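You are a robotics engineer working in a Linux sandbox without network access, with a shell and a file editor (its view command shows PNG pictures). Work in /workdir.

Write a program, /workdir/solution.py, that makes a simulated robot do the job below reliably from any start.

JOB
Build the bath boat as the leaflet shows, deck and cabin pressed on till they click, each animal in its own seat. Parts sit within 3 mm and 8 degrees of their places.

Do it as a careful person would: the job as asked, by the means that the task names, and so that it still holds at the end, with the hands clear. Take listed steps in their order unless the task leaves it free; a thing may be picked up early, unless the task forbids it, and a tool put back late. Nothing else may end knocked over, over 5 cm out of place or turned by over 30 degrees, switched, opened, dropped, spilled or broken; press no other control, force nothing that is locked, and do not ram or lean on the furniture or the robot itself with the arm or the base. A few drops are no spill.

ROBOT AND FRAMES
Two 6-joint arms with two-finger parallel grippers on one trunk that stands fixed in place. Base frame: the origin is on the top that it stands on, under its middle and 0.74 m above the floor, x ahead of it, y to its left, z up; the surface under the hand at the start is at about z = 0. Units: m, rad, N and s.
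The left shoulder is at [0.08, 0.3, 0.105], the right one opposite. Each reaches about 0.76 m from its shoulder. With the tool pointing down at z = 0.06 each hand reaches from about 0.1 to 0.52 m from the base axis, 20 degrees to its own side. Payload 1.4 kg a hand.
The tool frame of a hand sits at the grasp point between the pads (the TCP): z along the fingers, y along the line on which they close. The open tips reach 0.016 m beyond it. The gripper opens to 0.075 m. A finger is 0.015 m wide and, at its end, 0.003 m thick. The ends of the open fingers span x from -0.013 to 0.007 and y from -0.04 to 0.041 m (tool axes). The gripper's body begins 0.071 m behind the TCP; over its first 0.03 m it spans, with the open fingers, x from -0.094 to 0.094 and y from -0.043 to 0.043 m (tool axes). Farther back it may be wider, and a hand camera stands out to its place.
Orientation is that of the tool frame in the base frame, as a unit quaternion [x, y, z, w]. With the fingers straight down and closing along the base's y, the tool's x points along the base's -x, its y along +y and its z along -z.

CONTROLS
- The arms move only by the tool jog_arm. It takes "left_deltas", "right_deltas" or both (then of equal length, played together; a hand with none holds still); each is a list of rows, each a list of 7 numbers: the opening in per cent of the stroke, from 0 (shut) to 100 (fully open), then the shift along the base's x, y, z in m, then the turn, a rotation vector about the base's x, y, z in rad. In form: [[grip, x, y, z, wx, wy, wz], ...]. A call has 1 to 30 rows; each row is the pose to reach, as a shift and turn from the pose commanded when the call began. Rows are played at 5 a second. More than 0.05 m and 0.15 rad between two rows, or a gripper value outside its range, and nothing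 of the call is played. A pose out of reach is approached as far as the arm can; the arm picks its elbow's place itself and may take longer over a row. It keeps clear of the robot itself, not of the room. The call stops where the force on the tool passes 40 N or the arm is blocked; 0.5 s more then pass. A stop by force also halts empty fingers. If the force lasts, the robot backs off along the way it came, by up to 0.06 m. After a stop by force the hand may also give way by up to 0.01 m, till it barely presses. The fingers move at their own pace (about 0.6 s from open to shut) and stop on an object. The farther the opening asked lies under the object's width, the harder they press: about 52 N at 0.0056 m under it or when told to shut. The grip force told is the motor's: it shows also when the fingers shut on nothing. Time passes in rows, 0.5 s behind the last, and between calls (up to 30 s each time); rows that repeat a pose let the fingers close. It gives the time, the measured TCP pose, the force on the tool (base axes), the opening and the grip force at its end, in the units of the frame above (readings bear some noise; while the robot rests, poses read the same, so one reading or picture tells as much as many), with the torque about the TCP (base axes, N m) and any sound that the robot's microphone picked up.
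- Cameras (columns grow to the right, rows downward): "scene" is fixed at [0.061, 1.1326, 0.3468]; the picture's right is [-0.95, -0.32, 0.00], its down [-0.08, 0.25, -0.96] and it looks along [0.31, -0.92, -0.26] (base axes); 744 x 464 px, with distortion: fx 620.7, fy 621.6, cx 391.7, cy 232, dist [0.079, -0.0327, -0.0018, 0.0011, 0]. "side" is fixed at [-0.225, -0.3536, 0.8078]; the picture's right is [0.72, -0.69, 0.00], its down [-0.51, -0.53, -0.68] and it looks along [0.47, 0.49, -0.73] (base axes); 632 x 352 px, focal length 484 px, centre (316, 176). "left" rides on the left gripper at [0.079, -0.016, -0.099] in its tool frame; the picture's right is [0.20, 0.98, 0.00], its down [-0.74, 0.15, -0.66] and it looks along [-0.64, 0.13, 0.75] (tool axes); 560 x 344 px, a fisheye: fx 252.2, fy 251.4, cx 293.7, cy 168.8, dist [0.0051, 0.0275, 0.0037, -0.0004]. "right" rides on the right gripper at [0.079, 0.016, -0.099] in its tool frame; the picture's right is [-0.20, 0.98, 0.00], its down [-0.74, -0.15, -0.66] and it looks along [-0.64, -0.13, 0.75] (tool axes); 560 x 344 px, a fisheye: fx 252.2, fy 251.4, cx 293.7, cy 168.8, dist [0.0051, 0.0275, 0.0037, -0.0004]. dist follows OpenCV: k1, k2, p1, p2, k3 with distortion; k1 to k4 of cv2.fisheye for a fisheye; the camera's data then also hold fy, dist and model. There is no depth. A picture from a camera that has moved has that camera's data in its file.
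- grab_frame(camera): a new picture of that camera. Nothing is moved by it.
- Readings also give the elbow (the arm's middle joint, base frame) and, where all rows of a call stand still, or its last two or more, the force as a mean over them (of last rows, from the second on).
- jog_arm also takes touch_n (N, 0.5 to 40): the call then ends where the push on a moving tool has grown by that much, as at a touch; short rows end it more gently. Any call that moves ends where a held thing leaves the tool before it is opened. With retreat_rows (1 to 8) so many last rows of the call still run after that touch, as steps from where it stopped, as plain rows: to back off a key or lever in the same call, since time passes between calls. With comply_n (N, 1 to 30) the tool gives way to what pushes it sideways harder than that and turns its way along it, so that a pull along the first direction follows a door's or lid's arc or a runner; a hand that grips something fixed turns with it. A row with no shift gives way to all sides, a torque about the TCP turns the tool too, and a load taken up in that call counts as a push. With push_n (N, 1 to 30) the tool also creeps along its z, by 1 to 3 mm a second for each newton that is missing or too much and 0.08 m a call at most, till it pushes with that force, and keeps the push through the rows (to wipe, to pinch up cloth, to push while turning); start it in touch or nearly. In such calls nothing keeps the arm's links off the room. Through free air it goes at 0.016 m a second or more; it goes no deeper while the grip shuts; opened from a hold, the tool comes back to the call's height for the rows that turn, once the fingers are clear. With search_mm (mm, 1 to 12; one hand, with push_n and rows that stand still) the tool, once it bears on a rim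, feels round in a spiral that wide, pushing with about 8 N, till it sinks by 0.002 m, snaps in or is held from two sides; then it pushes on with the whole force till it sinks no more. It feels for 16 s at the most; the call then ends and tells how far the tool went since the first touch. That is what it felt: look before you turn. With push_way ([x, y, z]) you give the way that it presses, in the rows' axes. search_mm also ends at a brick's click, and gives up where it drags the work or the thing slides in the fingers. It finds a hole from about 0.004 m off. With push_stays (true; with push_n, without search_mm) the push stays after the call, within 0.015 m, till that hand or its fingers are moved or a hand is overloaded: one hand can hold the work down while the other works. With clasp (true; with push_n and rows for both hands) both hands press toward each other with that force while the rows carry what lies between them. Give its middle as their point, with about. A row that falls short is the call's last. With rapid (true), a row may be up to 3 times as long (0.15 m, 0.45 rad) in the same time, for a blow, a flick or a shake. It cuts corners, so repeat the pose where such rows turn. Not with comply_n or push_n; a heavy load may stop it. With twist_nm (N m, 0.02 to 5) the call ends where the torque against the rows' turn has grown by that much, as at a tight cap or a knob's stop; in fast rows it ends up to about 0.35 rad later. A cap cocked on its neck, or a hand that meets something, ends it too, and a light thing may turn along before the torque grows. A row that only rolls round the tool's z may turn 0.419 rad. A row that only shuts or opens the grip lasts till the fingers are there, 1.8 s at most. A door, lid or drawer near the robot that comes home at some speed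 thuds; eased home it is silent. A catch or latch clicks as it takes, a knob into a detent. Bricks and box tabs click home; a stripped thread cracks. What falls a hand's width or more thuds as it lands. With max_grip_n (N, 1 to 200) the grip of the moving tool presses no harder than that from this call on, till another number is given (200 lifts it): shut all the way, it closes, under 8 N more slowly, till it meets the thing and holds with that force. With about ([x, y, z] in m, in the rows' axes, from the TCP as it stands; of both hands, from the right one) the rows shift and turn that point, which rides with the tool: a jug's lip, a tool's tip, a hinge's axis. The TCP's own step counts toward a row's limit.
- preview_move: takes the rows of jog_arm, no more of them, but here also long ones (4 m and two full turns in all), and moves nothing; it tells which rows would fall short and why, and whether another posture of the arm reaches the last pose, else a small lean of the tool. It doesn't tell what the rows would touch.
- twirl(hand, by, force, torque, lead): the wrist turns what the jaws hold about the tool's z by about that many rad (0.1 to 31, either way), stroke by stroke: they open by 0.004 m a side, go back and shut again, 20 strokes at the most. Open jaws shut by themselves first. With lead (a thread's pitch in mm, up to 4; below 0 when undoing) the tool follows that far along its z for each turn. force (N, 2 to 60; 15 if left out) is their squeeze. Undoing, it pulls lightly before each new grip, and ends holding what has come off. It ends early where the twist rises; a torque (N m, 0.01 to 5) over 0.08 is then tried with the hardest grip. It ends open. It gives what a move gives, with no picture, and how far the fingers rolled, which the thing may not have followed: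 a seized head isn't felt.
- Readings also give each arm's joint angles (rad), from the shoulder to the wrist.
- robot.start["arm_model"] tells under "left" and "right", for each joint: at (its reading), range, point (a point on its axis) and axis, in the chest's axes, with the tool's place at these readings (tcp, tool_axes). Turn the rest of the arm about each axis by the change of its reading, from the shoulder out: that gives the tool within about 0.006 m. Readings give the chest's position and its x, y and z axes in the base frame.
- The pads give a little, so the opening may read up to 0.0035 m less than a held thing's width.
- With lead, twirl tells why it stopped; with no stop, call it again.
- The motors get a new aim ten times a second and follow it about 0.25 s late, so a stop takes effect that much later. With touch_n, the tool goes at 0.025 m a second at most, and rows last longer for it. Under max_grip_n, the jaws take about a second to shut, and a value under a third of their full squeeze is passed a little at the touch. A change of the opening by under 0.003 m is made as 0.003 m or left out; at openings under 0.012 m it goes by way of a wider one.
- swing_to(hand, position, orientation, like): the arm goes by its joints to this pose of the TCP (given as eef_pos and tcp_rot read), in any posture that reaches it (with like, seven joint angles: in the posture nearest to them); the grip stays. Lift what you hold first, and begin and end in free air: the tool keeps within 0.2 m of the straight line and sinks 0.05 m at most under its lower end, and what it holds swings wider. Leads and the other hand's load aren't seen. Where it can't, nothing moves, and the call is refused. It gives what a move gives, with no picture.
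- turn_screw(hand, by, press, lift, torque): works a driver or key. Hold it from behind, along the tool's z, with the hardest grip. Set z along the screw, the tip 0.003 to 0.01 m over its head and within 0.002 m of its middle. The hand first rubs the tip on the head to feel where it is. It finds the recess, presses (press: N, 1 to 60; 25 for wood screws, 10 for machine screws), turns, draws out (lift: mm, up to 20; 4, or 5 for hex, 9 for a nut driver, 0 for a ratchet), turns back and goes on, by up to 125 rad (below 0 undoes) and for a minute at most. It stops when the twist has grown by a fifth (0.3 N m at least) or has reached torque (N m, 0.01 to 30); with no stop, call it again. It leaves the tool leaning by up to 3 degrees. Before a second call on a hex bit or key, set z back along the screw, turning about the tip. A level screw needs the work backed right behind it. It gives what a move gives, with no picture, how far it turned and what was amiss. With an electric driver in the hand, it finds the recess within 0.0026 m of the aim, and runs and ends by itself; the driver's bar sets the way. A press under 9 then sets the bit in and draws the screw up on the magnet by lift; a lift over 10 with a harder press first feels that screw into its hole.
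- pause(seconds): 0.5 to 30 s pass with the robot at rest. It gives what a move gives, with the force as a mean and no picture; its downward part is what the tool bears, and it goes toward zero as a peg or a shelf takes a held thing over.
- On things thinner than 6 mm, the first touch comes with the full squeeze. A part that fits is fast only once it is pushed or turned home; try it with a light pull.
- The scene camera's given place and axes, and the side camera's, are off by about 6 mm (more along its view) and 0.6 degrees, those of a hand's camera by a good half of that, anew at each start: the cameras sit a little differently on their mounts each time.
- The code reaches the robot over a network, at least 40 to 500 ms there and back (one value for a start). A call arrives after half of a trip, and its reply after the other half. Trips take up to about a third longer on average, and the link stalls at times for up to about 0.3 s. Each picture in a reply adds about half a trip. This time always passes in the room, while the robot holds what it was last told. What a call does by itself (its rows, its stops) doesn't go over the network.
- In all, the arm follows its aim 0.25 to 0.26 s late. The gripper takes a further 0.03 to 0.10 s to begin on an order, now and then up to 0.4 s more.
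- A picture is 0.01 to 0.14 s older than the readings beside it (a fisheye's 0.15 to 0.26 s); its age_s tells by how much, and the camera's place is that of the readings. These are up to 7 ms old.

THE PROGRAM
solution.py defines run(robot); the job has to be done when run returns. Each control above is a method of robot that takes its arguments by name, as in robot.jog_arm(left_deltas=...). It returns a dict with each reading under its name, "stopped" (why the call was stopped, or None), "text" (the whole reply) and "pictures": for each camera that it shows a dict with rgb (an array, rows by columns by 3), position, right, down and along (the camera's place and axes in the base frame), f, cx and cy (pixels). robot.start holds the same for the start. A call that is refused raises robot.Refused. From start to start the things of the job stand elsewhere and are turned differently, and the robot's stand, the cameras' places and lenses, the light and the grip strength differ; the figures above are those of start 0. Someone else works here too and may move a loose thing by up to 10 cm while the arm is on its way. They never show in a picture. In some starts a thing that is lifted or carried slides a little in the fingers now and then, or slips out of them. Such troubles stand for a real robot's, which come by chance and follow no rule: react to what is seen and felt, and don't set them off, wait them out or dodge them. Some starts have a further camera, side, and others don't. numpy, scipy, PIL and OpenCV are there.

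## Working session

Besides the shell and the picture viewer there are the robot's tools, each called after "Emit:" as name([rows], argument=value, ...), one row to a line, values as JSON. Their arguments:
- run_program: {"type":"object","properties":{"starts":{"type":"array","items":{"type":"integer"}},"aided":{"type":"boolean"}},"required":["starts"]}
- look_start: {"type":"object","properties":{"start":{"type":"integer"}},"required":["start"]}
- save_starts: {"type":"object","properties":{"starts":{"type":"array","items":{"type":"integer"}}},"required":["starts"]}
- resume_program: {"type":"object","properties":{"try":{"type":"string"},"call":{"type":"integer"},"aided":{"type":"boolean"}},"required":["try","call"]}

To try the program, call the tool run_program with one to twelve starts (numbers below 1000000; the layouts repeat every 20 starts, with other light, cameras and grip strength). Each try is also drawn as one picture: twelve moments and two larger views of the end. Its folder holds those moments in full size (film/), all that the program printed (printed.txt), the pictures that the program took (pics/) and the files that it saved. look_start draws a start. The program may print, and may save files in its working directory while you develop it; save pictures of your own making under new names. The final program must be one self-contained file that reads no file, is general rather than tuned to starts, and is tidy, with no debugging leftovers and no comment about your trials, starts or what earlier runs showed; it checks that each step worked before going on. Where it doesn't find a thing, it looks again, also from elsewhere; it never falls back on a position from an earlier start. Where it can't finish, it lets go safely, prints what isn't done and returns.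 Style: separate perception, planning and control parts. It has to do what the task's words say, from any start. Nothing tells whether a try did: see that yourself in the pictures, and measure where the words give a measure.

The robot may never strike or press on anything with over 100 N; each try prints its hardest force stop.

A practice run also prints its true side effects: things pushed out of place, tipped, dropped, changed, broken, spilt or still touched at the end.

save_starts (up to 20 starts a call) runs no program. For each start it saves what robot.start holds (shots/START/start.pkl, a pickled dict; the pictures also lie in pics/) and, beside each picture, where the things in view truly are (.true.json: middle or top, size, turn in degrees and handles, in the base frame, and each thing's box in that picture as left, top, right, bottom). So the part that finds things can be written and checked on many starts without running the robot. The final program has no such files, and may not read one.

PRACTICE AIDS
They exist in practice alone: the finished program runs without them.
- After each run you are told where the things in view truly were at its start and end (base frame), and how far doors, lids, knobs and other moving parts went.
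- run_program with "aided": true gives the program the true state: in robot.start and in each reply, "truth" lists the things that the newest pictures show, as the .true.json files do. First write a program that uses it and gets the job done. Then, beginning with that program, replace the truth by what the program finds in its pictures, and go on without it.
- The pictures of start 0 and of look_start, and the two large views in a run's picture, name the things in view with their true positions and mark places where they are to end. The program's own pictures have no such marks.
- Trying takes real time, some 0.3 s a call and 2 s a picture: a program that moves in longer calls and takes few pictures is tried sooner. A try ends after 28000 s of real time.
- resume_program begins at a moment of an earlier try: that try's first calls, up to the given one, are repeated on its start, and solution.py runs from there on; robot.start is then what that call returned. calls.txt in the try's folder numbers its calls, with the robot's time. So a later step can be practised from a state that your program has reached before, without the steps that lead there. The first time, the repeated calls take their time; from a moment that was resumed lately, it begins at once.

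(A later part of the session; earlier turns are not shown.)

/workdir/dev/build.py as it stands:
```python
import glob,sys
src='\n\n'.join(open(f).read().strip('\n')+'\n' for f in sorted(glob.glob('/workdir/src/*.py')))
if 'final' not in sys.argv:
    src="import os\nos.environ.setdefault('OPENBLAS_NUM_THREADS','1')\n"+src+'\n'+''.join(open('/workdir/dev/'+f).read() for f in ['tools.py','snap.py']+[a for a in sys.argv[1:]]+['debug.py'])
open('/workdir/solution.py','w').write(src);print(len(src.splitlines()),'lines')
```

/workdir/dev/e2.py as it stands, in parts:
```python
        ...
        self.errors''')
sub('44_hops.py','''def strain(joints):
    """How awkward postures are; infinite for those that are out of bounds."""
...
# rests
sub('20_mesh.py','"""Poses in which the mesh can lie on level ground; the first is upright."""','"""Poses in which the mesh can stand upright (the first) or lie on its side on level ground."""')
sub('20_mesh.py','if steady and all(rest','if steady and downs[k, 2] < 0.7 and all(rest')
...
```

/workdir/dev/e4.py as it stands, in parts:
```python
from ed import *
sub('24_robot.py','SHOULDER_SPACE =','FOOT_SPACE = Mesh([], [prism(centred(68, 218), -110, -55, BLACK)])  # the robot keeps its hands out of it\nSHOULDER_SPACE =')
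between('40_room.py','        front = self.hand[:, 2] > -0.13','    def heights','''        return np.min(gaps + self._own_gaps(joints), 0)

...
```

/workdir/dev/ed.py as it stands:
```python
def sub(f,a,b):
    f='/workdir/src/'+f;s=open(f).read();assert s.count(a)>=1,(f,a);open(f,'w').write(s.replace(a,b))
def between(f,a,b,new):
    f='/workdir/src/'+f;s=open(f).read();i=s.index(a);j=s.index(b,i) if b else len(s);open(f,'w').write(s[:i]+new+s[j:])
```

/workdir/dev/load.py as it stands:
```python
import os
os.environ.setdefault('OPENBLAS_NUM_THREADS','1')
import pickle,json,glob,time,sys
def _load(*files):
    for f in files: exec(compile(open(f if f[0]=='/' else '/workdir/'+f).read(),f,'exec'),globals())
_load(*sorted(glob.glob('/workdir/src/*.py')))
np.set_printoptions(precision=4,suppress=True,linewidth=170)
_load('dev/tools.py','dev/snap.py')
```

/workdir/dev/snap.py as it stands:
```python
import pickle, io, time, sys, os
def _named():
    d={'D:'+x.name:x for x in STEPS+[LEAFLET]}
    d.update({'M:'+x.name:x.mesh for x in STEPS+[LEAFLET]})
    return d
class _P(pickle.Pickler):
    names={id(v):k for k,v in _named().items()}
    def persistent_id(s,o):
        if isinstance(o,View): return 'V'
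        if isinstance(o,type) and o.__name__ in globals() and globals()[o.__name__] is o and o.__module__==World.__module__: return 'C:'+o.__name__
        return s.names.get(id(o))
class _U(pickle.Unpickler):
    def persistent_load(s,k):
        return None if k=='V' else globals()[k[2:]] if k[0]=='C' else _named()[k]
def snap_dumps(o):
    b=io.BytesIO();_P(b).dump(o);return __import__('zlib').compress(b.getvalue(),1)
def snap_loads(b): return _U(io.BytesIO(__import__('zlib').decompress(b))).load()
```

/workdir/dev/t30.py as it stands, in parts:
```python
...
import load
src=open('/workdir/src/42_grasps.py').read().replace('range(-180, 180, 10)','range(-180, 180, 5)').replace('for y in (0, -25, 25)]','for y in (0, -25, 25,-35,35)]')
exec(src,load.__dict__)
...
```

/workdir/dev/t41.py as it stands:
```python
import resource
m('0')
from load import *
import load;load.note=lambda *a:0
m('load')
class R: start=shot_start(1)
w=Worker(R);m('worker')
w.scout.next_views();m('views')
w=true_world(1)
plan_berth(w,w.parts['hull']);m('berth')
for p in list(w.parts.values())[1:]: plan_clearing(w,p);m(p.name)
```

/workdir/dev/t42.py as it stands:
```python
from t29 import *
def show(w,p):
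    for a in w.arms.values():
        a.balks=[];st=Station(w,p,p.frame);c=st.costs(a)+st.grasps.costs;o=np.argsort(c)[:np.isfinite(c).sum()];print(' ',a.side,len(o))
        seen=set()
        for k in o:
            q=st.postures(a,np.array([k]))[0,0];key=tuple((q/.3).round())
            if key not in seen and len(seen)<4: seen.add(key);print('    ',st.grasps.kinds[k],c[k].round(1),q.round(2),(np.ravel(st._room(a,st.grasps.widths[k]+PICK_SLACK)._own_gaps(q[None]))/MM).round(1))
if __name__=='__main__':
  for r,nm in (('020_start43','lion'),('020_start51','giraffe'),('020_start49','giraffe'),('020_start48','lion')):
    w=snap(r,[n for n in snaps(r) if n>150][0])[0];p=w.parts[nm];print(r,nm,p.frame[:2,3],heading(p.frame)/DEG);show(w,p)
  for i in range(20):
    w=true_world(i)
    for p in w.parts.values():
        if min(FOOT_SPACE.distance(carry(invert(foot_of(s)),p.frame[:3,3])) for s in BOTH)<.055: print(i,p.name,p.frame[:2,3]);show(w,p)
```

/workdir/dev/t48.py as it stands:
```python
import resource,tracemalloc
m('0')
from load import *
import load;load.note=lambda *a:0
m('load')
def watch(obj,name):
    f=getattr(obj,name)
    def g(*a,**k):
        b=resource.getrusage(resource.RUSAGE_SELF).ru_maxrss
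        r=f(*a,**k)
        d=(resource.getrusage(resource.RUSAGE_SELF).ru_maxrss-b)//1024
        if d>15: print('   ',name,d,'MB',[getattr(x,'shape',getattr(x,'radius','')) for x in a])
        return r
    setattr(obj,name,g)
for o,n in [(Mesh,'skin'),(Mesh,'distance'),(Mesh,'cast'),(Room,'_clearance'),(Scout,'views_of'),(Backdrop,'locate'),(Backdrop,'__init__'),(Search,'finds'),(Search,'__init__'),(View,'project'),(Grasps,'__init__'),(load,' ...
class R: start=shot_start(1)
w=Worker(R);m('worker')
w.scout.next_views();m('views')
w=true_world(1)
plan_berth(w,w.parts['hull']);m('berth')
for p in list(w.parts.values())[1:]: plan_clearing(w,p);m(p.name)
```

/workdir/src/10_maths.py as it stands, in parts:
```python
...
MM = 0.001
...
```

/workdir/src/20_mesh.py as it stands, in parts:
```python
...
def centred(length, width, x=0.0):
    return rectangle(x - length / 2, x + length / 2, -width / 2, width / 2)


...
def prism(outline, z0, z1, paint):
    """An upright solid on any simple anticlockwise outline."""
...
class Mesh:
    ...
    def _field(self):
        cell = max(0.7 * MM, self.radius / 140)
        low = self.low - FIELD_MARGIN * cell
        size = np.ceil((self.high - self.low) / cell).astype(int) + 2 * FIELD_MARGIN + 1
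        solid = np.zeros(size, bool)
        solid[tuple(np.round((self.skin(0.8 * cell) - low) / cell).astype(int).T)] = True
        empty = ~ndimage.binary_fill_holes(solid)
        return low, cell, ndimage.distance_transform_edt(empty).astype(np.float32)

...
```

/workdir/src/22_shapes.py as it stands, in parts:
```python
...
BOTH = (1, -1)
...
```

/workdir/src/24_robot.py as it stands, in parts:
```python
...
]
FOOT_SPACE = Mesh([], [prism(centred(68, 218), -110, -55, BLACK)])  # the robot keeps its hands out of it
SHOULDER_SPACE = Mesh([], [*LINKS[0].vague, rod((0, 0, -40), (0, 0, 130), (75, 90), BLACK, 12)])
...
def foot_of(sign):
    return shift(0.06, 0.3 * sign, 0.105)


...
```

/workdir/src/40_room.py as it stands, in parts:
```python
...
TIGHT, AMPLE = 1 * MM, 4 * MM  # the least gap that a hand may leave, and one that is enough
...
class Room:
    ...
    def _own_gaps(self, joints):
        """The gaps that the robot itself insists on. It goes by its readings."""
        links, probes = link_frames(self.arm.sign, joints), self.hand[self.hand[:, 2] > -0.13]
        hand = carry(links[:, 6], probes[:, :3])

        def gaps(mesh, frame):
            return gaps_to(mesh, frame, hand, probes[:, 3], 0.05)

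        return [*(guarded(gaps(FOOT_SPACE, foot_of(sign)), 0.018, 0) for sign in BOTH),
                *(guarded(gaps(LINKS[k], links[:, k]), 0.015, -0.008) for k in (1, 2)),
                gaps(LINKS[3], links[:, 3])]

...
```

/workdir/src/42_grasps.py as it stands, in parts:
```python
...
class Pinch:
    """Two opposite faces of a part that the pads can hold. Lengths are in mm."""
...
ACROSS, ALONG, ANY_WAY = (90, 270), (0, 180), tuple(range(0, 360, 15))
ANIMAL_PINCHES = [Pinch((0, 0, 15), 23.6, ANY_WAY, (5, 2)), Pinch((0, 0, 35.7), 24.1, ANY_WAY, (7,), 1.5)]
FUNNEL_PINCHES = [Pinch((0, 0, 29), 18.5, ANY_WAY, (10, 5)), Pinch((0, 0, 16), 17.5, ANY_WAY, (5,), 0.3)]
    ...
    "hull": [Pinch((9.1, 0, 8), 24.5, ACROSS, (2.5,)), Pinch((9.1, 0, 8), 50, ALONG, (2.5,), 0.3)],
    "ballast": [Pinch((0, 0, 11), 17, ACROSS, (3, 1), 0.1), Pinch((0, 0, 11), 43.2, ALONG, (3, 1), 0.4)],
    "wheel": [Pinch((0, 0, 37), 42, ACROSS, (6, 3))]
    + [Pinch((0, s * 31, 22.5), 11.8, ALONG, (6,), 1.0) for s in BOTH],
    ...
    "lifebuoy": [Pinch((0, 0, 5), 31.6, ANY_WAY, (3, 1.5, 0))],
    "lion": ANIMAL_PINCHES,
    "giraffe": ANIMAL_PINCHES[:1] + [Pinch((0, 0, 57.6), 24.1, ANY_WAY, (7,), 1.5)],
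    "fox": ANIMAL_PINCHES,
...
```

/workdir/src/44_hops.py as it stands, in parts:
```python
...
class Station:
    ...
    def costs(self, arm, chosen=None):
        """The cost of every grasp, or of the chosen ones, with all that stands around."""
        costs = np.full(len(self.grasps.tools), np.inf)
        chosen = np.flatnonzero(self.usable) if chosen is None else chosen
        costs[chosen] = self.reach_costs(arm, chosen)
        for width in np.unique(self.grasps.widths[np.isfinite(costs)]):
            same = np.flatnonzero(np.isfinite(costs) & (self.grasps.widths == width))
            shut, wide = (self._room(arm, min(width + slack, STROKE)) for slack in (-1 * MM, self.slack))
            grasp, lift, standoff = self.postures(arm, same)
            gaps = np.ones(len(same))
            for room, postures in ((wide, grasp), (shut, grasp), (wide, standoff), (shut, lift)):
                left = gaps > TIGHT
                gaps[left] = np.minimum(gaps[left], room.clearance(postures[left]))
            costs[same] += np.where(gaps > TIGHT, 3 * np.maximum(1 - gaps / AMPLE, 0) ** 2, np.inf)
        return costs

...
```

```bash
cd /workdir/dev; cat > e5.py <<'EOF'
from ed import *
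sub('20_mesh.py','cell = max(0.7 * MM, self.radius / 140)','cell = max(0.7 * MM, np.prod(self.high - self.low) ** (1 / 3) / 110)')
sub('42_grasps.py','Pinch((0, 0, 35.7), 24.1, ANY_WAY, (7,), 1.5)]','Pinch((0, 0, 35.7), 24.1, ANY_WAY, (7, 3), 1.5)]')
sub('42_grasps.py','''Pinch((0, 0, 11), 43.2, ALONG, (3, 1), 0.4)],''','''Pinch((0, 0, 11), 43.2, ALONG, (3, 1), 0.4)]
    + [Pinch((s * 16, 0, 11), 17, ACROSS, (3, 1), 1.5, False) for s in BOTH],''')
sub('42_grasps.py','''    "lion": ANIMAL_PINCHES,
    "giraffe": ANIMAL_PINCHES[:1] + [Pinch((0, 0, 57.6), 24.1, ANY_WAY, (7,), 1.5)],''','''    "lion": ANIMAL_PINCHES + [Pinch((-2, 0, 35.7), 35, ACROSS, (6, 3), 2.0, False)],
    "giraffe": ANIMAL_PINCHES[:1] + [Pinch((0, 0, 57.6), 24.1, ANY_WAY, (7, 3), 1.5),
                                     Pinch((0, 0, 38), 13, ANY_WAY, (5,), 2.0, False)],''')
EOF
PYTHONPATH=. python3 e5.py; python3 t41.py | tail -14 | head -3; time python3 t42.py
```

```text
berth 665 peak MB; now 400
ballast 665 peak MB; now 400
wheel 665 peak MB; now 400
020_start43 lion [ 0.0444 -0.1696] -109.65539028907276
  left 5
     [  2 -55   3  90] 4.2 [ 1.59  0.2   2.18 -0.27  1.28 -0.16] [32.   1.7 35.  35.  50. ]
     [  2 -50   3  90] 4.3 [ 1.6   0.23  2.08 -0.11  1.31 -0.17] [32.   1.5 35.  35.  50. ]
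  right 0
020_start51 giraffe [ 0.0344 -0.174 ] 131.43887255011072
  left 3
     [  1 -50   3 210] 3.1 [ 1.57  0.23  1.97  0.05  1.31 -0.2 ] [32.   3.7 35.  35.  50. ]
     [  1  45   3 345] 3.6 [1.32 0.58 1.59 0.73 0.78 1.86] [32.   3.2 35.  35.  50. ]
     [  1  40   3 345] 4.0 [1.34 0.58 1.54 0.8  0.87 1.87] [32.   3.3 35.  35.  50. ]
  right 8
     [ 1  0  3 45] 2.7 [ 1.7  -0.39  2.34  1.19  1.56  0.2 ] [32.   1.8  8.5  1.7 50. ]
     [  1  10   3 135] 3.2 [ 2.21 -0.38  2.37  1.26  1.7  -0.85] [32.   1.7  2.4  3.6 50. ]
     [  1 -10   3  30] 3.2 [ 1.72 -0.59  2.42  1.15  1.64  0.48] [32.   1.3  3.7  4.7 50. ]
     [  1   0   3 135] 3.2 [ 2.05 -0.51  2.4   1.24  1.56 -1.02] [32.   1.4  1.5  2.8 50. ]
020_start49 giraffe [ 0.0126 -0.138 ] 123.23167127144227
  left 6
     [  0  30   2 345] 2.2 [1.43 0.58 1.64 0.78 1.05 1.8 ] [32.   1.5 35.  35.  50. ]
     [  1  40   3 345] 2.7 [1.38 0.54 1.62 0.84 0.87 1.75] [32.  7. 35. 35. 50.]
     [  1  40   3 330] 3.1 [1.38 0.76 1.26 1.2  0.88 1.41] [32.   2.3 35.  35.  50. ]
  right 50
     [  0  10   5 150] 0.3 [ 2.21 -0.17  2.42  1.01  1.74 -0.95] [32.   3.1 23.5 26.  50. ]
     [  0   0   5 330] 0.7 [ 1.57 -0.36  2.52  1.02  1.59  1.55] [32.   2.3 15.7 19.  50. ]
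     [  0  20   5 345] 0.8 [ 1.31 -0.08  2.43  1.03  1.3   0.99] [32.   2.3 17.9 22.6 50. ]
     [  0  20   5 135] 0.9 [ 2.24  0.05  2.29  1.1   1.82 -0.64] [32.   7.7 35.  27.8 50. ]
020_start48 lion [ 0.0536 -0.0794] 109.71827090569818
  left 14
     [  0  10   5 345] 0.6 [1.41 0.47 1.65 0.97 1.39 1.44] [32. 28. 35. 35. 50.]
     [  0  10   2 345] 0.7 [1.41 0.46 1.65 0.98 1.39 1.44] [32.  29.9 35.  35.  50. ]
     [  0  20   5 345] 0.9 [1.34 0.51 1.65 0.97 1.22 1.36] [32.  25.5 35.  35.  50. ]
     [  0  20   2 345] 1.7 [1.34 0.51 1.64 0.99 1.22 1.36] [32. 27. 35. 35. 50.]
  right 55
     [  0  20   5 315] 0.4 [ 1.19 -0.21  2.5   0.73  1.18  1.69] [32.   3.7 35.  35.  50. ]
     [  0  30   5 315] 0.6 [ 1.07 -0.13  2.54  0.68  1.01  1.54] [32.   3.9 35.  35.  50. ]
     [  0  10   5 345] 0.6 [ 1.34 -0.04  2.3   0.85  1.36  1.3 ] [32. 32. 35. 35. 50.]
     [  0  10   5 330] 0.9 [ 1.33 -0.13  2.38  0.81  1.35  1.55] [32.  29.6 35.  35.  50. ]
0 mast [0.1479 0.251 ]
  left 24
     [ 0 20  4 90] 0.5 [ 0.07 -0.14  2.5   1.06  1.42  0.41] [23.9 32.   3.2  6.  50. ]
     [ 1 10  6 75] 0.5 [ 0.26 -0.36  2.44  1.18  1.5   0.36] [29.  32.   3.2  3.2 50. ]
     [ 2 20  6 90] 0.7 [ 0.07 -0.18  2.45  1.15  1.42  0.41] [25.3 32.   3.7  7.3 50. ]
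     [ 0 10  4 90] 0.8 [ 0.15 -0.35  2.57  1.03  1.48  0.51] [15.7 32.   2.1  3.9 50. ]
  right 0
1 roof [ 0.124 -0.171]
  left 26
     [  6  10   5 345] 1.8 [1.3  0.82 1.07 1.24 1.39 1.35] [32.   3.2 35.  35.  50. ]
     [  6 -40   5 255] 2.1 [ 1.45  0.3   1.97  0.13  1.51 -0.04] [32.   4.8 35.  35.  50. ]
     [  6 -40   5 240] 2.1 [ 1.39  0.32  1.93  0.18  1.31 -0.29] [32.   7.6 35.  35.  50. ]
     [  6 -40   5 225] 2.2 [ 1.35  0.37  1.85  0.3   1.13 -0.56] [32.   8.4 35.  35.  50. ]
  right 208
     [3 0 5 0] 0.6 [ 0.97 -0.32  2.5   0.91  1.56  0.65] [32.  10.1 24.1 25.8 50. ]
     [  3 -10   5   0] 0.7 [ 1.09 -0.49  2.58  0.88  1.68  0.77] [32.   4.7 10.6 18.1 50. ]
     [ 0 10  5 90] 1.0 [ 1.4  -0.13  2.4   0.97  1.64 -0.48] [32.   2.5  1.7  3.2 50. ]
     [ 2 10  5 90] 1.1 [ 1.45 -0.06  2.34  0.97  1.63 -0.44] [32.  14.4  3.9  6.9 50. ]
3 lion [ 0.0294 -0.1601]
  left 1
     [  2 -45   3  90] 4.4 [ 1.57  0.25  1.97  0.1   1.29 -0.27] [32.   2.1 35.  35.  50. ]
  right 77
     [ 0 10  5 15] 0.3 [ 2.21 -0.23  2.44  0.98  1.68 -0.8 ] [32.   3.  18.7 25.  50. ]
     [ 0 20  5 15] 0.6 [ 2.31 -0.07  2.38  1.03  1.78 -0.68] [32.   3.5 20.  22.8 50. ]
     [ 0 10  5 30] 0.7 [ 2.28 -0.3   2.5   0.98  1.71 -1.  ] [32.   2.4 12.7 15.  50. ]
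     [ 0  0  5 30] 0.8 [ 2.12 -0.42  2.53  0.97  1.56 -1.16] [32.   2.   9.  11.9 50. ]
5 mast [ 0.0417 -0.1394]
  left 9
     [ 1 30  6 75] 0.8 [1.34 0.67 1.36 1.09 1.03 1.5 ] [32.  11.1 35.  35.  50. ]
     [ 1 30  6 90] 1.1 [1.35 0.5  1.64 0.83 1.05 1.81] [32.  10.2 35.  35.  50. ]
     [ 2 30  6 90] 1.1 [1.35 0.52 1.67 0.78 1.05 1.82] [32.   9.7 35.  35.  50. ]
     [ 1 40  6 90] 1.3 [1.29 0.52 1.71 0.72 0.87 1.78] [32.  11.6 35.  35.  50. ]
  right 58
     [  0   0   4 105] 0.1 [ 1.53 -0.25  2.45  0.89  1.56  0.83] [32.   3.4 35.  35.  50. ]
     [ 0  0  4 90] 0.2 [ 1.49 -0.29  2.48  0.9   1.56  1.05] [32.   3.1 30.  29.6 50. ]
     [  0 -10   4 105] 0.2 [ 1.66 -0.39  2.52  0.86  1.7   0.96] [32.   3.2 28.  29.  50. ]
     [ 0  0  4 60] 0.2 [ 1.45 -0.4   2.55  0.94  1.56  1.54] [32.   3.2 22.7 26.2 50. ]
7 giraffe [0.1456 0.2264]
  left 56
     [  0  10   5 255] 0.2 [ 0.36 -0.32  2.52  1.04  1.47  0.58] [23.3 32.   3.3  5.9 50. ]
     [  0  20   5 255] 0.3 [ 0.28 -0.12  2.46  1.07  1.4   0.48] [22.3 32.   9.4 16.2 50. ]
     [  0  10   5 240] 0.3 [ 0.46 -0.27  2.49  1.03  1.49  0.42] [26.4 32.   2.8  4.7 50. ]
     [  0  10   2 255] 0.3 [ 0.36 -0.32  2.51  1.05  1.47  0.58] [23.8 32.   3.4  6.6 50. ]
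  right 4
     [  1  45   3 210] 2.9 [1.12 0.93 1.   1.05 0.78 1.73] [15.7 32.  35.  35.  50. ]
     [  1 -50   3  30] 3.9 [ 1.22  0.91  0.83  1.11  0.71 -1.25] [18.1 32.  35.  35.  50. ]
     [  1 -70   3 330] 4.3 [ 1.38  0.36  2.13 -0.62  1.42 -0.04] [11.6 32.  35.  35.  50. ]
9 ballast [ 0.143 -0.241]
  left 5
     [  0 -50   1  90] 2.5 [ 1.25  0.75  1.3   0.5   0.82 -0.85] [32.  10.1 35.  35.  50. ]
     [  3 -50   3  90] 2.6 [ 1.23  0.73  1.34  0.5   0.81 -0.88] [32.  20.1 35.  35.  50. ]
  right 6
     [ 0 30  3 90] 1.7 [ 0.75  0.14  2.32  1.16  1.59 -0.06] [32.   5.2  2.6  1.4 50. ]
     [  3  30   1 270] 2.1 [ 0.76  0.2   2.24  1.18  1.59 -0.06] [32.  19.4 11.   3.  50. ]
9 giraffe [ 0.0071 -0.1388]
  left 6
     [ 0 40  2  0] 2.2 [1.37 0.56 1.75 0.64 0.87 1.79] [32.   1.8 35.  35.  50. ]
     [  1 -40   3 210] 2.9 [ 1.59  0.26  1.81  0.42  1.15 -0.53] [32.  17.8 35.  35.  50. ]
     [  1  45   3 345] 3.0 [1.35 0.73 1.34 1.14 0.78 1.4 ] [32.   2.9 35.  35.  50. ]
     [  1 -50   3 210] 3.7 [ 1.55  0.18  2.01  0.15  1.04 -0.49] [32.  18.4 35.  35.  50. ]
  right 56
     [  0  10   5 150] 0.4 [ 2.23 -0.09  2.33  0.97  1.68 -0.75] [32.  26.2 35.  35.  50. ]
     [  0   0   5 330] 0.6 [ 1.68 -0.42  2.53  0.97  1.56  1.83] [32.   4.9 10.1 12.9 50. ]
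     [  0   0   5 210] 0.8 [ 2.18 -0.43  2.53  0.97  1.56 -1.86] [32.   7.1  9.1 12.  50. ]
     [ 0 30  2  0] 0.9 [1.29 0.04 2.37 1.01 1.15 0.85] [32.   3.  34.7 35.  50. ]
11 giraffe [ 0.027  -0.1743]
  left 0
  right 45
     [  0  10   5 120] 0.4 [ 2.21 -0.22  2.44  1.    1.66 -0.6 ] [32.   3.   2.8  4.  50. ]
     [  0  20   5 120] 0.7 [ 2.28 -0.04  2.36  1.06  1.73 -0.51] [32.   2.9  3.3  3.8 50. ]
     [  0  10   5 135] 0.9 [ 2.29 -0.28  2.48  1.    1.68 -0.78] [32.   2.2  8.3 16.1 50. ]
     [  0   0   5 135] 1.2 [ 2.15 -0.43  2.54  0.97  1.56 -0.92] [32.   1.5  4.1  8.3 50. ]
12 fox [0.1034 0.184 ]
  left 52
     [  0  20   5 105] 0.7 [1.22 0.03 2.3  1.1  1.54 0.06] [ 3.  32.   3.   2.6 50. ]
     [  0  20   5 120] 1.1 [1.1  0.02 2.32 1.1  1.49 0.19] [ 2.4 32.   3.3  3.4 50. ]
     [  0  10   5 135] 1.3 [ 1.03 -0.2   2.44  1.02  1.49  0.39] [ 1.9 32.   3.4  6.8 50. ]
     [ 0 20  5 75] 1.3 [ 1.45  0.01  2.32  1.09  1.63 -0.21] [ 1.5 32.   2.2  2.  50. ]
  right 0
15 lifebuoy [0.118 0.454]
  left 251
     [0.  0.  1.5 0. ] 0.1 [-1.36 -0.2   2.41  0.87  1.59  0.39] [18.  32.   8.7 13.3 50. ]
     [0.  0.  1.5 0. ] 0.2 [-1.41 -0.22  2.43  0.88  1.59  0.6 ] [ 5.8 32.  31.  33.7 50. ]
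     [0.  0.  1.5 0. ] 0.2 [-1.09 -0.22  2.44  0.88  1.58 -0.65] [11.5 32.   5.9 10.7 50. ]
     [ 0.  10.   1.5  0. ] 0.2 [-1.24  0.01  2.27  0.98  1.59 -0.02] [32.  32.  12.3 11.5 50. ]
  right 0
17 ballast [ 0.105 -0.195]
  left 2
     [  3 -50   1  90] 4.3 [ 1.25  0.64  1.46  0.65  0.73 -1.13] [32.   1.2 35.  35.  50. ]
  right 3
     [  3 -10   3 270] 2.6 [ 1.1  -0.57  2.6   0.91  1.64  0.49] [32.   2.7  1.8  3.1 50. ]
     [  3   0   1 270] 3.3 [ 1.01 -0.37  2.51  0.95  1.56  0.4 ] [32.   3.8  2.1  3.4 50. ]
real	0m12.573s
user	0m11.753s
sys	0m0.668s
```

```bash
cd /workdir/dev; cat > e5.py <<'EOF'
from ed import *
sub('24_robot.py','prism(centred(68, 218), -110, -55, BLACK)','prism(centred(60, 210), -110, -59, BLACK)')
sub('40_room.py','foot_of(sign)), 0.018, 0)','foot_of(sign)), 0.022, -0.006)')
sub('44_hops.py','np.where(gaps > TIGHT, 3 * np.maximum(1 - gaps / AMPLE, 0) ** 2, np.inf)','np.where(gaps > TIGHT, 0.75 * (AMPLE / np.clip(gaps, TIGHT, AMPLE) - 1) ** 1.5, np.inf)')
EOF
PYTHONPATH=. python3 e5.py; python3 t41.py | head -5; python3 t42.py | grep -A8 -E "start43|start51|^17"; cat t22.py
```

```text
0 10 peak MB; now 10
load 90 peak MB; now 89
worker 251 peak MB; now 251
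views 476 peak MB; now 349
berth 665 peak MB; now 404
020_start43 lion [ 0.0444 -0.1696] -109.65539028907276
  left 9
     [  2 -50   3  90] 3.6 [ 1.6   0.23  2.08 -0.11  1.31 -0.17] [28.   2.5 35.  35.  50. ]
     [  2 -55   6  90] 3.8 [ 1.59  0.22  2.18 -0.28  1.29 -0.15] [28.   2.2 35.  35.  50. ]
     [  1  50   3 225] 5.4 [1.32 0.61 1.72 0.51 0.7  1.88] [28.   1.5 35.  35.  50. ]
     [  0  40   2 225] 5.5 [1.36 0.61 1.68 0.58 0.88 1.88] [28.  1. 35. 35. 50.]
  right 0
020_start51 giraffe [ 0.0344 -0.174 ] 131.43887255011072
  left 3
     [  1 -50   3 210] 3.0 [ 1.57  0.23  1.97  0.05  1.31 -0.2 ] [28.   3.9 35.  35.  50. ]
     [  1  45   3 345] 3.6 [1.32 0.58 1.59 0.73 0.78 1.86] [28.   3.5 35.  35.  50. ]
     [  1  40   3 345] 4.1 [1.34 0.58 1.54 0.8  0.87 1.87] [28.   3.5 35.  35.  50. ]
  right 12
     [  1 -10   3  30] 2.3 [ 1.72 -0.59  2.42  1.15  1.64  0.48] [28.   2.3  3.7  4.7 50. ]
     [  1  10   3 135] 2.6 [ 2.21 -0.38  2.37  1.26  1.7  -0.85] [28.   2.4  2.4  3.6 50. ]
     [ 1  0  3 45] 2.9 [ 1.7  -0.39  2.34  1.19  1.56  0.2 ] [28.   2.7  8.5  1.7 50. ]
--
17 ballast [ 0.105 -0.195]
  left 2
     [  3 -50   1  90] 3.8 [ 1.25  0.64  1.46  0.65  0.73 -1.13] [28.   2.4 35.  35.  50. ]
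  right 5
     [ 0  0  3 90] 1.0 [ 1.05 -0.44  2.56  0.97  1.56  0.44] [28.   2.4  1.9  3.3 50. ]
     [  3 -10   3 270] 2.7 [ 1.1  -0.57  2.6   0.91  1.64  0.49] [28.   3.2  1.8  3.1 50. ]
     [  3   0   1 270] 5.4 [ 1.01 -0.37  2.51  0.95  1.56  0.4 ] [28.   4.3  2.1  3.4 50. ]
from load import *
import load;load.note=lambda *a:0
def sim(w,start=0):
    b=Builder.__new__(Builder);b.world=w;b.hull=w.parts['hull'];b.done=set(list(w.parts.values())[:start]);b.cleared=set();out=[]
    for p in list(w.parts.values())[start:]:
        o=[]
        for k in range(6 if p.found else 0):
            t=time.time();h=b._choose(p);t=time.time()-t
            o.append(('-' if p is b.hull else 'NONE') if h is None else '%s%s%.0f/%.1f'%('' if h.part is p else '['+h.part.name+']',h.arm.side[0],grasps_of(h.part.design).widths[h.pick]/MM,h.cost)+('(%.0fs)'%t)*(t>8))
            if h is None or h.site is None: break
            h.part.put(None,h.site,lying(1,1))
            if h.part is not p: b.cleared.add(h.part)
            if p is b.hull: break
        if p is not b.hull: p.put(w.parts[p.design.base],shift(*np.array(p.design.seat)*MM),lying(1,1));p.found=True
        b.done.add(p);out.append(p.name.split()[-1][:3]+':'+'>'.join(o))
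    return ' '.join(out)
if __name__=='__main__':
  for i in map(int,sys.argv[1:]): print(i,sim(true_world(i)),flush=True)
```

```bash
cd /workdir/dev; python3 t48.py | head -14; cat ../src/35_detect.py; sed -n 1,60p ../src/34_fit.py | head -5; grep -n "^class\|^def" ../src/34_fit.py
```

```text
0 12 peak MB; now 12
load 90 peak MB; now 90
    __init__ 115 MB ['', '', '']
worker 252 peak MB; now 252
    distance 121 MB [np.float64(0.2663991366352376), (10179, 3)]
    distance 64 MB [np.float64(0.14082565462301253), (3453, 3)]
    distance 21 MB [np.float64(0.112139422149394), (51, 3)]
    _clearance 217 MB ['', (60, 6)]
    views_of 217 MB ['', (1338, 3), (1338,)]
views 470 peak MB; now 356
    surely_inside 198 MB ['', (16392, 100, 2), '']
    free_sites 198 MB ['', '', (4, 4)]
berth 669 peak MB; now 406
ballast 669 peak MB; now 406
# ======================================================================================
# Perception: finding things that are not yet known
# ======================================================================================

WORK_RADIUS = 0.76
WALL_GAP = 0.135  # from the middle of the leaflet to the wall that it stands before


def lying(millimetres, degrees):
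    """The covariance of a thing that is known to stand on the table."""
    return spread((millimetres, millimetres, 0.15), (0.1, 0.1, degrees))


def in_work_zone(points):
    aside = np.abs(points[..., 1]) - foot_of(1)[1, 3]
    return (np.hypot(points[..., 0] - foot_of(1)[0, 3], aside) < WORK_RADIUS) & (points[..., 0] > -0.25)


def ground_points(view, rays, height):
    """Where rays meet a level plane; far away if they don't."""
    eye = view.pose[:3, 3]
    return eye + rays * (np.maximum(eye[2] - height, 0) / np.maximum(-rays[..., 2], 1e-3))[..., None]


def largest_patch(mask):
    labels, count = ndimage.label(mask, np.ones((3, 3)))
    return labels == 1 + np.argmax(np.bincount(labels.ravel())[1:]) if count else mask


def likelihood(frames):
    """A thing is rather upright than on its side."""
    return np.where(frames[..., 2, 2] > 0.97, 1, 0.85)


def propose(backdrop, mesh, rests, cells, count=300, weigh=likelihood):
    """The pose of a mesh, lying in one of its rests, that best accounts for a patch of the view."""
    count *= min(len(rests), 3)
    rays = RANDOM.choice(backdrop.rays[cells], count)
    frames = pose(rot_z(RANDOM.uniform(0, 2 * np.pi, count))) @ rests[np.arange(count) % len(rests)]
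    points = mesh.looks_from(mesh.middle - np.einsum("ki,kij->kj", rays, frames[:, :3, :3]))[0]
    anchors = carry(frames, points[np.arange(count), RANDOM.integers(INNER_POINTS, size=count), None])[:, 0]
    frames[:, :3, 3] += ground_points(backdrop.view, rays, anchors[:, 2]) - anchors
    reach = 2 + 0.2 * mesh.radius / MM
    return anneal(lambda tried: backdrop.scores(mesh, tried, -0.2) * weigh(tried), frames,
                  root(spread((reach, reach, 0), (0, 0, 25))), rounds=7, crowd=120)


def find_leaflet(view, bodies, camera_doubt):
    """The fit of a printed board that stands on the table and faces the robot, or None."""
    backdrop, mesh = Backdrop(view, bodies), LEAFLET.mesh
    cells = (view.gains(PRINT, backdrop.pixels) > 0.5) & ~backdrop.taken
    cells &= np.any([in_work_zone(ground_points(view, backdrop.rays, z)) for z in (0.02, 0.1, 0.2)], 0)
    strip = np.linspace((-0.115, -0.2, 0), (-0.115, 0.2, 0), 20)

    def standing(frames):
        votes = backdrop.table_votes(carry(frames, strip))
        facing = (np.sum(frames[:, :3, 0] * frames[:, :3, 3], 1) > 0.15) & in_work_zone(frames[:, :3, 3])
        return facing * np.sum(votes > 0, 1) / (np.sum(votes != 0, 1) + 2)

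    fits = []
    for _ in range(4 if cells.any() else 0):
        frame, score = propose(backdrop, mesh, mesh.rests[:1], cells, 2000, standing)
        if score > 0:
            prior = camera_doubt(frame[:3, 3]) + lying(15, 4)
            fits.append(Fit(view, bodies, mesh, frame, prior, frame, (10, 6, 3, 2)))
    return max((fit for fit in fits if fit.support > 0.15), key=lambda fit: fit.merit, default=None)


class Search:
    """Goes through the patches of a view that nothing accounts for, the largest first."""

    def __init__(self, backdrop, bodies, allowed, camera_doubt):
        self.backdrop, self.bodies, self.camera_doubt = backdrop, list(bodies), camera_doubt
        self.view = view = backdrop.view
        self.open = (allowed(ground_points(view, backdrop.rays, 0.02)) & view.shows(backdrop.pixels)
                     & (view.gains(TABLE, backdrop.pixels) < 0.5))

    def finds(self, wanted):
        """Yield a fit for each thing found; `wanted` gives the rests to try for each mesh."""
        masks = {mesh: np.any([self.view.gains(paint, self.backdrop.pixels) > 0.3
                               for paint in mesh.main_paints], 0) for mesh in wanted}
        for _ in range(24):
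            free = self.open & ~self.backdrop.taken
            patch = max((largest_patch(mask & free) for mask in masks.values()), key=np.sum)
            if patch.sum() < 4:
                return
            fit = self._explain(patch, {mesh: rests for mesh, rests in wanted.items()
                                        if np.sum(masks[mesh] & patch) > 0.3 * patch.sum()})
            if fit is None:
                self.open &= ~patch
            else:
                self.bodies.append((fit.mesh, fit.frame))
                self.backdrop.add(self.bodies[-1:])
                yield fit

    def _explain(self, patch, rivals):
        proposals = [(*propose(self.backdrop, mesh, rests, patch), mesh) for mesh, rests in rivals.items()]
        best = max(score for _, score, _ in proposals)
        fits = [self._refine(mesh, frame) for frame, score, mesh in proposals if score > max(0.7 * best, 12)]
        fits = [fit for fit in fits if fit.support > 0.28 and fit.fill > 0.1 and fit.on_table > 0.3]
        return max(fits, key=lambda fit: fit.merit, default=None)

    def _refine(self, mesh, frame):
        prior = self.camera_doubt(frame[:3, 3]) + lying(3, 10)
        if frame[2, 2] < 0.99:
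            prior = prior + spread((0, 0, 1), (8, 8, 0))
        return Fit(self.view, self.bodies, mesh, frame, prior, frame)


class TableMap:
    """Where the table has been seen."""

    CELL = 0.01

    def __init__(self):
        x, y = np.meshgrid(np.arange(-0.5, 1.1, self.CELL), np.arange(-1.2, 1.2, self.CELL), indexing="ij")
        self.points = np.stack([x, y, np.zeros_like(x)], -1)
        self.votes = np.zeros(x.shape)
        self.known = np.array([(x, 0.33 * sign) for x in (0.03, 0.1) for sign in BOTH] + [(0, 0)])  # what it bears
        self.sides = ConvexHull(self.known).equations

    def take_in(self, backdrop):
        gap = self.points - backdrop.view.pose[:3, 3]
        self.votes += backdrop.table_votes(self.points) * np.minimum(-gap[..., 2] / norm(gap) ** 3, 5)
        top = largest_patch(ndimage.binary_opening(self.votes > 0.1, np.ones((3, 3))))
        self.sides = ConvexHull(np.r_[self.points[top][:, :2], self.known]).equations

    def inside(self, points):
        """How far points lie within what looks like the table."""
        return -np.max(points[..., :2] @ self.sides[:, :2].T + self.sides[:, 2], -1)

    def surely_inside(self, points, things):
        """How far points lie within the ground between all that stands or stood on the table."""
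        sides = ConvexHull(np.concatenate([self.known] + [thing.footprint for thing in things if thing.loose])).equations
        return -np.max(points[..., :2] @ sides[:, :2].T + sides[:, 2], -1)
# ======================================================================================
# Perception: fitting a model to a picture
# ======================================================================================

RANDOM = np.random.default_rng(0)
8:class Backdrop:
60:def anneal(score, starts, noise, rounds=9, crowd=160):
72:def sighting(view, others, mesh, frame):
88:def blur(view, mesh, frame, prior):
94:def align(view, others, bodies, prior):
109:class Fit:
```

```bash
cd /workdir/dev; cat > e5.py <<'EOF'
from ed import *
sub('20_mesh.py','** (1 / 3) / 110)','** (1 / 3) / 100)')
sub('35_detect.py','''class TableMap:''','''def depth_within(sides, points):
    """How far points lie within a convex outline, seen from above."""
    return functools.reduce(np.minimum, (-(points[..., :2] @ side[:2]) - side[2] for side in sides))


class TableMap:''')
sub('35_detect.py','''        return -np.max(points[..., :2] @ self.sides[:, :2].T + self.sides[:, 2], -1)''','''        return depth_within(self.sides, points)''')
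between('35_detect.py','        sides = ConvexHull(np.concatenate([self.known]',None,'''        ground = np.concatenate([self.known] + [thing.footprint for thing in things if thing.loose])
        return depth_within(ConvexHull(ground).equations, points)
''')
EOF
PYTHONPATH=. python3 e5.py; python3 t41.py | head -5; (python3 t22.py 0 1 2 3 4 5 6 7 8 9 > a.out 2>&1 &  python3 t22.py 10 11 12 13 14 15 16 17 18 19 > b.out 2>&1; wait); cat a.out b.out
```

```text
0 10 peak MB; now 10
load 90 peak MB; now 90
worker 251 peak MB; now 252
views 421 peak MB; now 330
berth 421 peak MB; now 337
0 hul:l24/0.2(18s) bal:l17/0.9 whe:l42/0.2 dec:l39/1.9 hoo:r52/0.3 cab:r48/0.3 roo:l54/0.7 fun:l18/0.1 fun:l18/0.1 mas:l7/2.2 lif:l32/0.2 lio:l24/0.2 gir:l24/0.5 fox:l24/2.3
1 hul:r24/0.2 bal:r17/1.5 whe:l42/0.2 dec:l39/0.0 hoo:r52/0.3 cab:r48/0.2 roo:r68/1.0 fun:r18/0.3 fun:r18/4.7 mas:l7/0.7 lif:r32/0.2 lio:r24/1.1 gir:r24/2.5>r24/0.4 fox:r24/1.8
2 hul:l24/0.1 bal:r17/2.2 whe:l42/1.2 dec:l52/5.4>l52/1.0 hoo:r52/0.3 cab:r48/0.3 roo:l54/1.2 fun:l18/0.9 fun:r18/0.1 mas:l7/1.4 lif:l32/0.2 lio:r24/0.5 gir:l24/1.4 fox:r24/2.3
3 hul:- bal:l17/0.3 whe:l42/0.1 dec:l52/4.6 hoo:l52/0.3 cab:l48/0.1 roo:l54/0.9 fun:l18/0.1 fun:l18/1.0 mas:l7/1.3 lif:l32/0.7 lio:r24/2.7>l24/0.5 gir:l24/0.9 fox:l24/2.2
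4 hul:l24/0.1 bal:l17/0.3 whe:l12/4.6>l42/0.1 dec:l52/5.6>l39/1.3 hoo:l52/0.2 cab:l48/0.1 roo:l54/0.8 fun:l18/0.5 fun:l18/0.1 mas:l7/0.9 lif:l32/0.2 lio:r24/2.4>l24/0.2 gir:l24/1.3 fox:l24/1.3
5 hul:l50/0.4 bal:l17/0.5 whe:l42/0.0 dec:l52/1.6 hoo:l52/1.4 cab:l48/0.1 roo:l54/0.8 fun:l18/0.1 fun:l18/0.1 mas:r18/2.8>l7/0.7 lif:l32/0.2 lio:l24/1.3 gir:l24/1.2 fox:r24/3.7>l24/1.2
6 hul:l24/0.1 bal:l17/1.0 whe:l42/1.5 dec:l31/5.9>l52/0.7 hoo:l52/0.4 cab:l48/0.1 roo:l68/1.4 fun:l18/1.3 fun:l18/1.0 mas:l7/0.7 lif:l32/0.3 lio:l24/0.1 gir:r24/3.0>l24/0.6 fox:r24/3.9>l24/0.1
7 hul:l24/0.2 bal:l17/0.4 whe:l42/0.0 dec:l52/2.9 hoo:l52/0.7 cab:r48/2.5>l48/0.0 roo:l54/1.2 fun:l18/0.4 fun:l18/0.1 mas:l7/0.8 lif:l32/0.2 lio:l24/0.2 gir:l24/2.2 fox:r24/2.8>l24/0.3
8 hul:- bal:l17/0.4 whe:l42/0.1 dec:l39/1.1 hoo:l52/0.3 cab:l60/2.7 roo:l68/4.4 fun:l18/0.2 fun:l18/0.5 mas:l7/1.8 lif:l32/0.2 lio:r24/2.4>l24/0.2 gir:l24/0.4 fox:l24/1.9
9 hul:r50/1.0 bal:r17/5.0>r17/0.4 whe:r12/5.8>l42/0.7 dec:r31/6.4>r52/0.5 hoo:r52/0.3 cab:r48/0.3 roo:l10/4.6 fun:r18/0.1 fun:r18/0.5 mas:l18/2.7>r7/0.7 lif:r32/1.7 lio:l24/3.5 gir:r24/2.4 fox:r24/2.2
10 hul:r50/0.4(14s) bal:r17/0.9 whe:r42/0.1 dec:l39/0.0 hoo:r52/1.1 cab:r48/0.1 roo:l54/0.8 fun:r18/0.1 fun:r18/0.1 mas:r7/1.3 lif:r32/0.2 lio:r24/0.2 gir:r24/2.0 fox:r24/2.1
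11 hul:l24/0.0 bal:l17/0.5 whe:l42/2.5 dec:l52/1.6 hoo:r52/4.6>l52/0.2 cab:l48/0.0 roo:l68/1.2 fun:l18/1.9 fun:l18/0.1 mas:r18/5.3>l7/0.7 lif:l32/0.3 lio:l24/1.1 gir:r24/2.6>l24/0.2 fox:r24/2.5>l24/0.4
12 hul:- bal:l17/0.3 whe:l42/0.3 dec:l52/4.6>l52/0.7 hoo:r52/2.9>l52/0.7 cab:l48/1.2 roo:l68/2.5 fun:l18/0.5 fun:l18/0.5 mas:l7/1.5 lif:l32/0.2 lio:r24/2.5>l24/0.2 gir:l24/2.5 fox:l24/2.7
13 hul:l24/0.1 bal:l17/0.3 whe:l42/0.1 dec:l39/0.9 hoo:l52/1.4 cab:l48/0.0 roo:l54/0.8 fun:l18/0.1 fun:l18/0.1 mas:l7/0.8 lif:l32/0.2 lio:r24/2.7>l24/0.4 gir:l24/0.8 fox:l24/1.6
14 hul:l24/0.3 bal:l17/0.3 whe:l42/0.2 dec:l52/0.4 hoo:l52/0.2 cab:r48/2.3>l48/0.0 roo:l54/0.8 fun:l18/0.1 fun:r18/4.2>l18/0.1 mas:r18/3.1>l7/1.1 lif:l32/0.2 lio:l24/0.2 gir:l24/2.0 fox:l24/2.0
15 hul:l24/0.2 bal:l17/2.2 whe:l42/0.2 dec:l39/2.2 hoo:l52/0.5 cab:r48/2.4>l48/0.0 roo:l54/0.7 fun:l18/0.1 fun:l18/0.1 mas:r18/2.7>l7/0.7 lif:l32/0.2 lio:l24/0.6 gir:l24/1.3 fox:l24/2.4
16 hul:l24/0.1 bal:l17/0.3 whe:l42/0.2 dec:l39/4.5 hoo:l52/1.5 cab:l48/0.4 roo:l10/4.4 fun:l18/0.1 fun:r18/2.4>l18/0.1 mas:r18/3.3>l7/0.9 lif:l32/0.6 lio:l24/0.2 gir:l24/0.6 fox:l24/2.2>l24/0.1
17 hul:l24/0.3 bal:r17/1.2 whe:l42/0.6 dec:l31/4.7>l39/0.1 hoo:l52/0.3 cab:r48/0.1 roo:l54/1.2(9s) fun:r18/0.1 fun:r18/0.1 mas:l7/0.5 lif:l32/0.3 lio:l24/1.9 gir:r24/0.4 fox:r24/1.7
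18 hul:l24/0.1 bal:l17/0.3 whe:l42/0.1 dec:l39/0.1 hoo:r52/2.5>l52/0.3 cab:r48/2.3>l48/0.1 roo:l54/0.8 fun:l18/0.1 fun:l18/0.1 mas:l7/1.9 lif:l32/0.2 lio:l24/1.7 gir:r24/2.3>l24/0.2 fox:l24/1.9
19 hul:l24/0.1 bal:r17/0.3 whe:l42/0.2 dec:l39/0.4 hoo:r52/0.2 cab:r48/0.1 roo:l68/1.0 fun:l18/0.3 fun:r18/0.5 mas:l7/2.3 lif:l32/0.6 lio:r24/1.0 gir:r24/2.5 fox:r24/2.0
```

```bash
cd /workdir/dev; python3 build.py
```

```text
3216 lines
```

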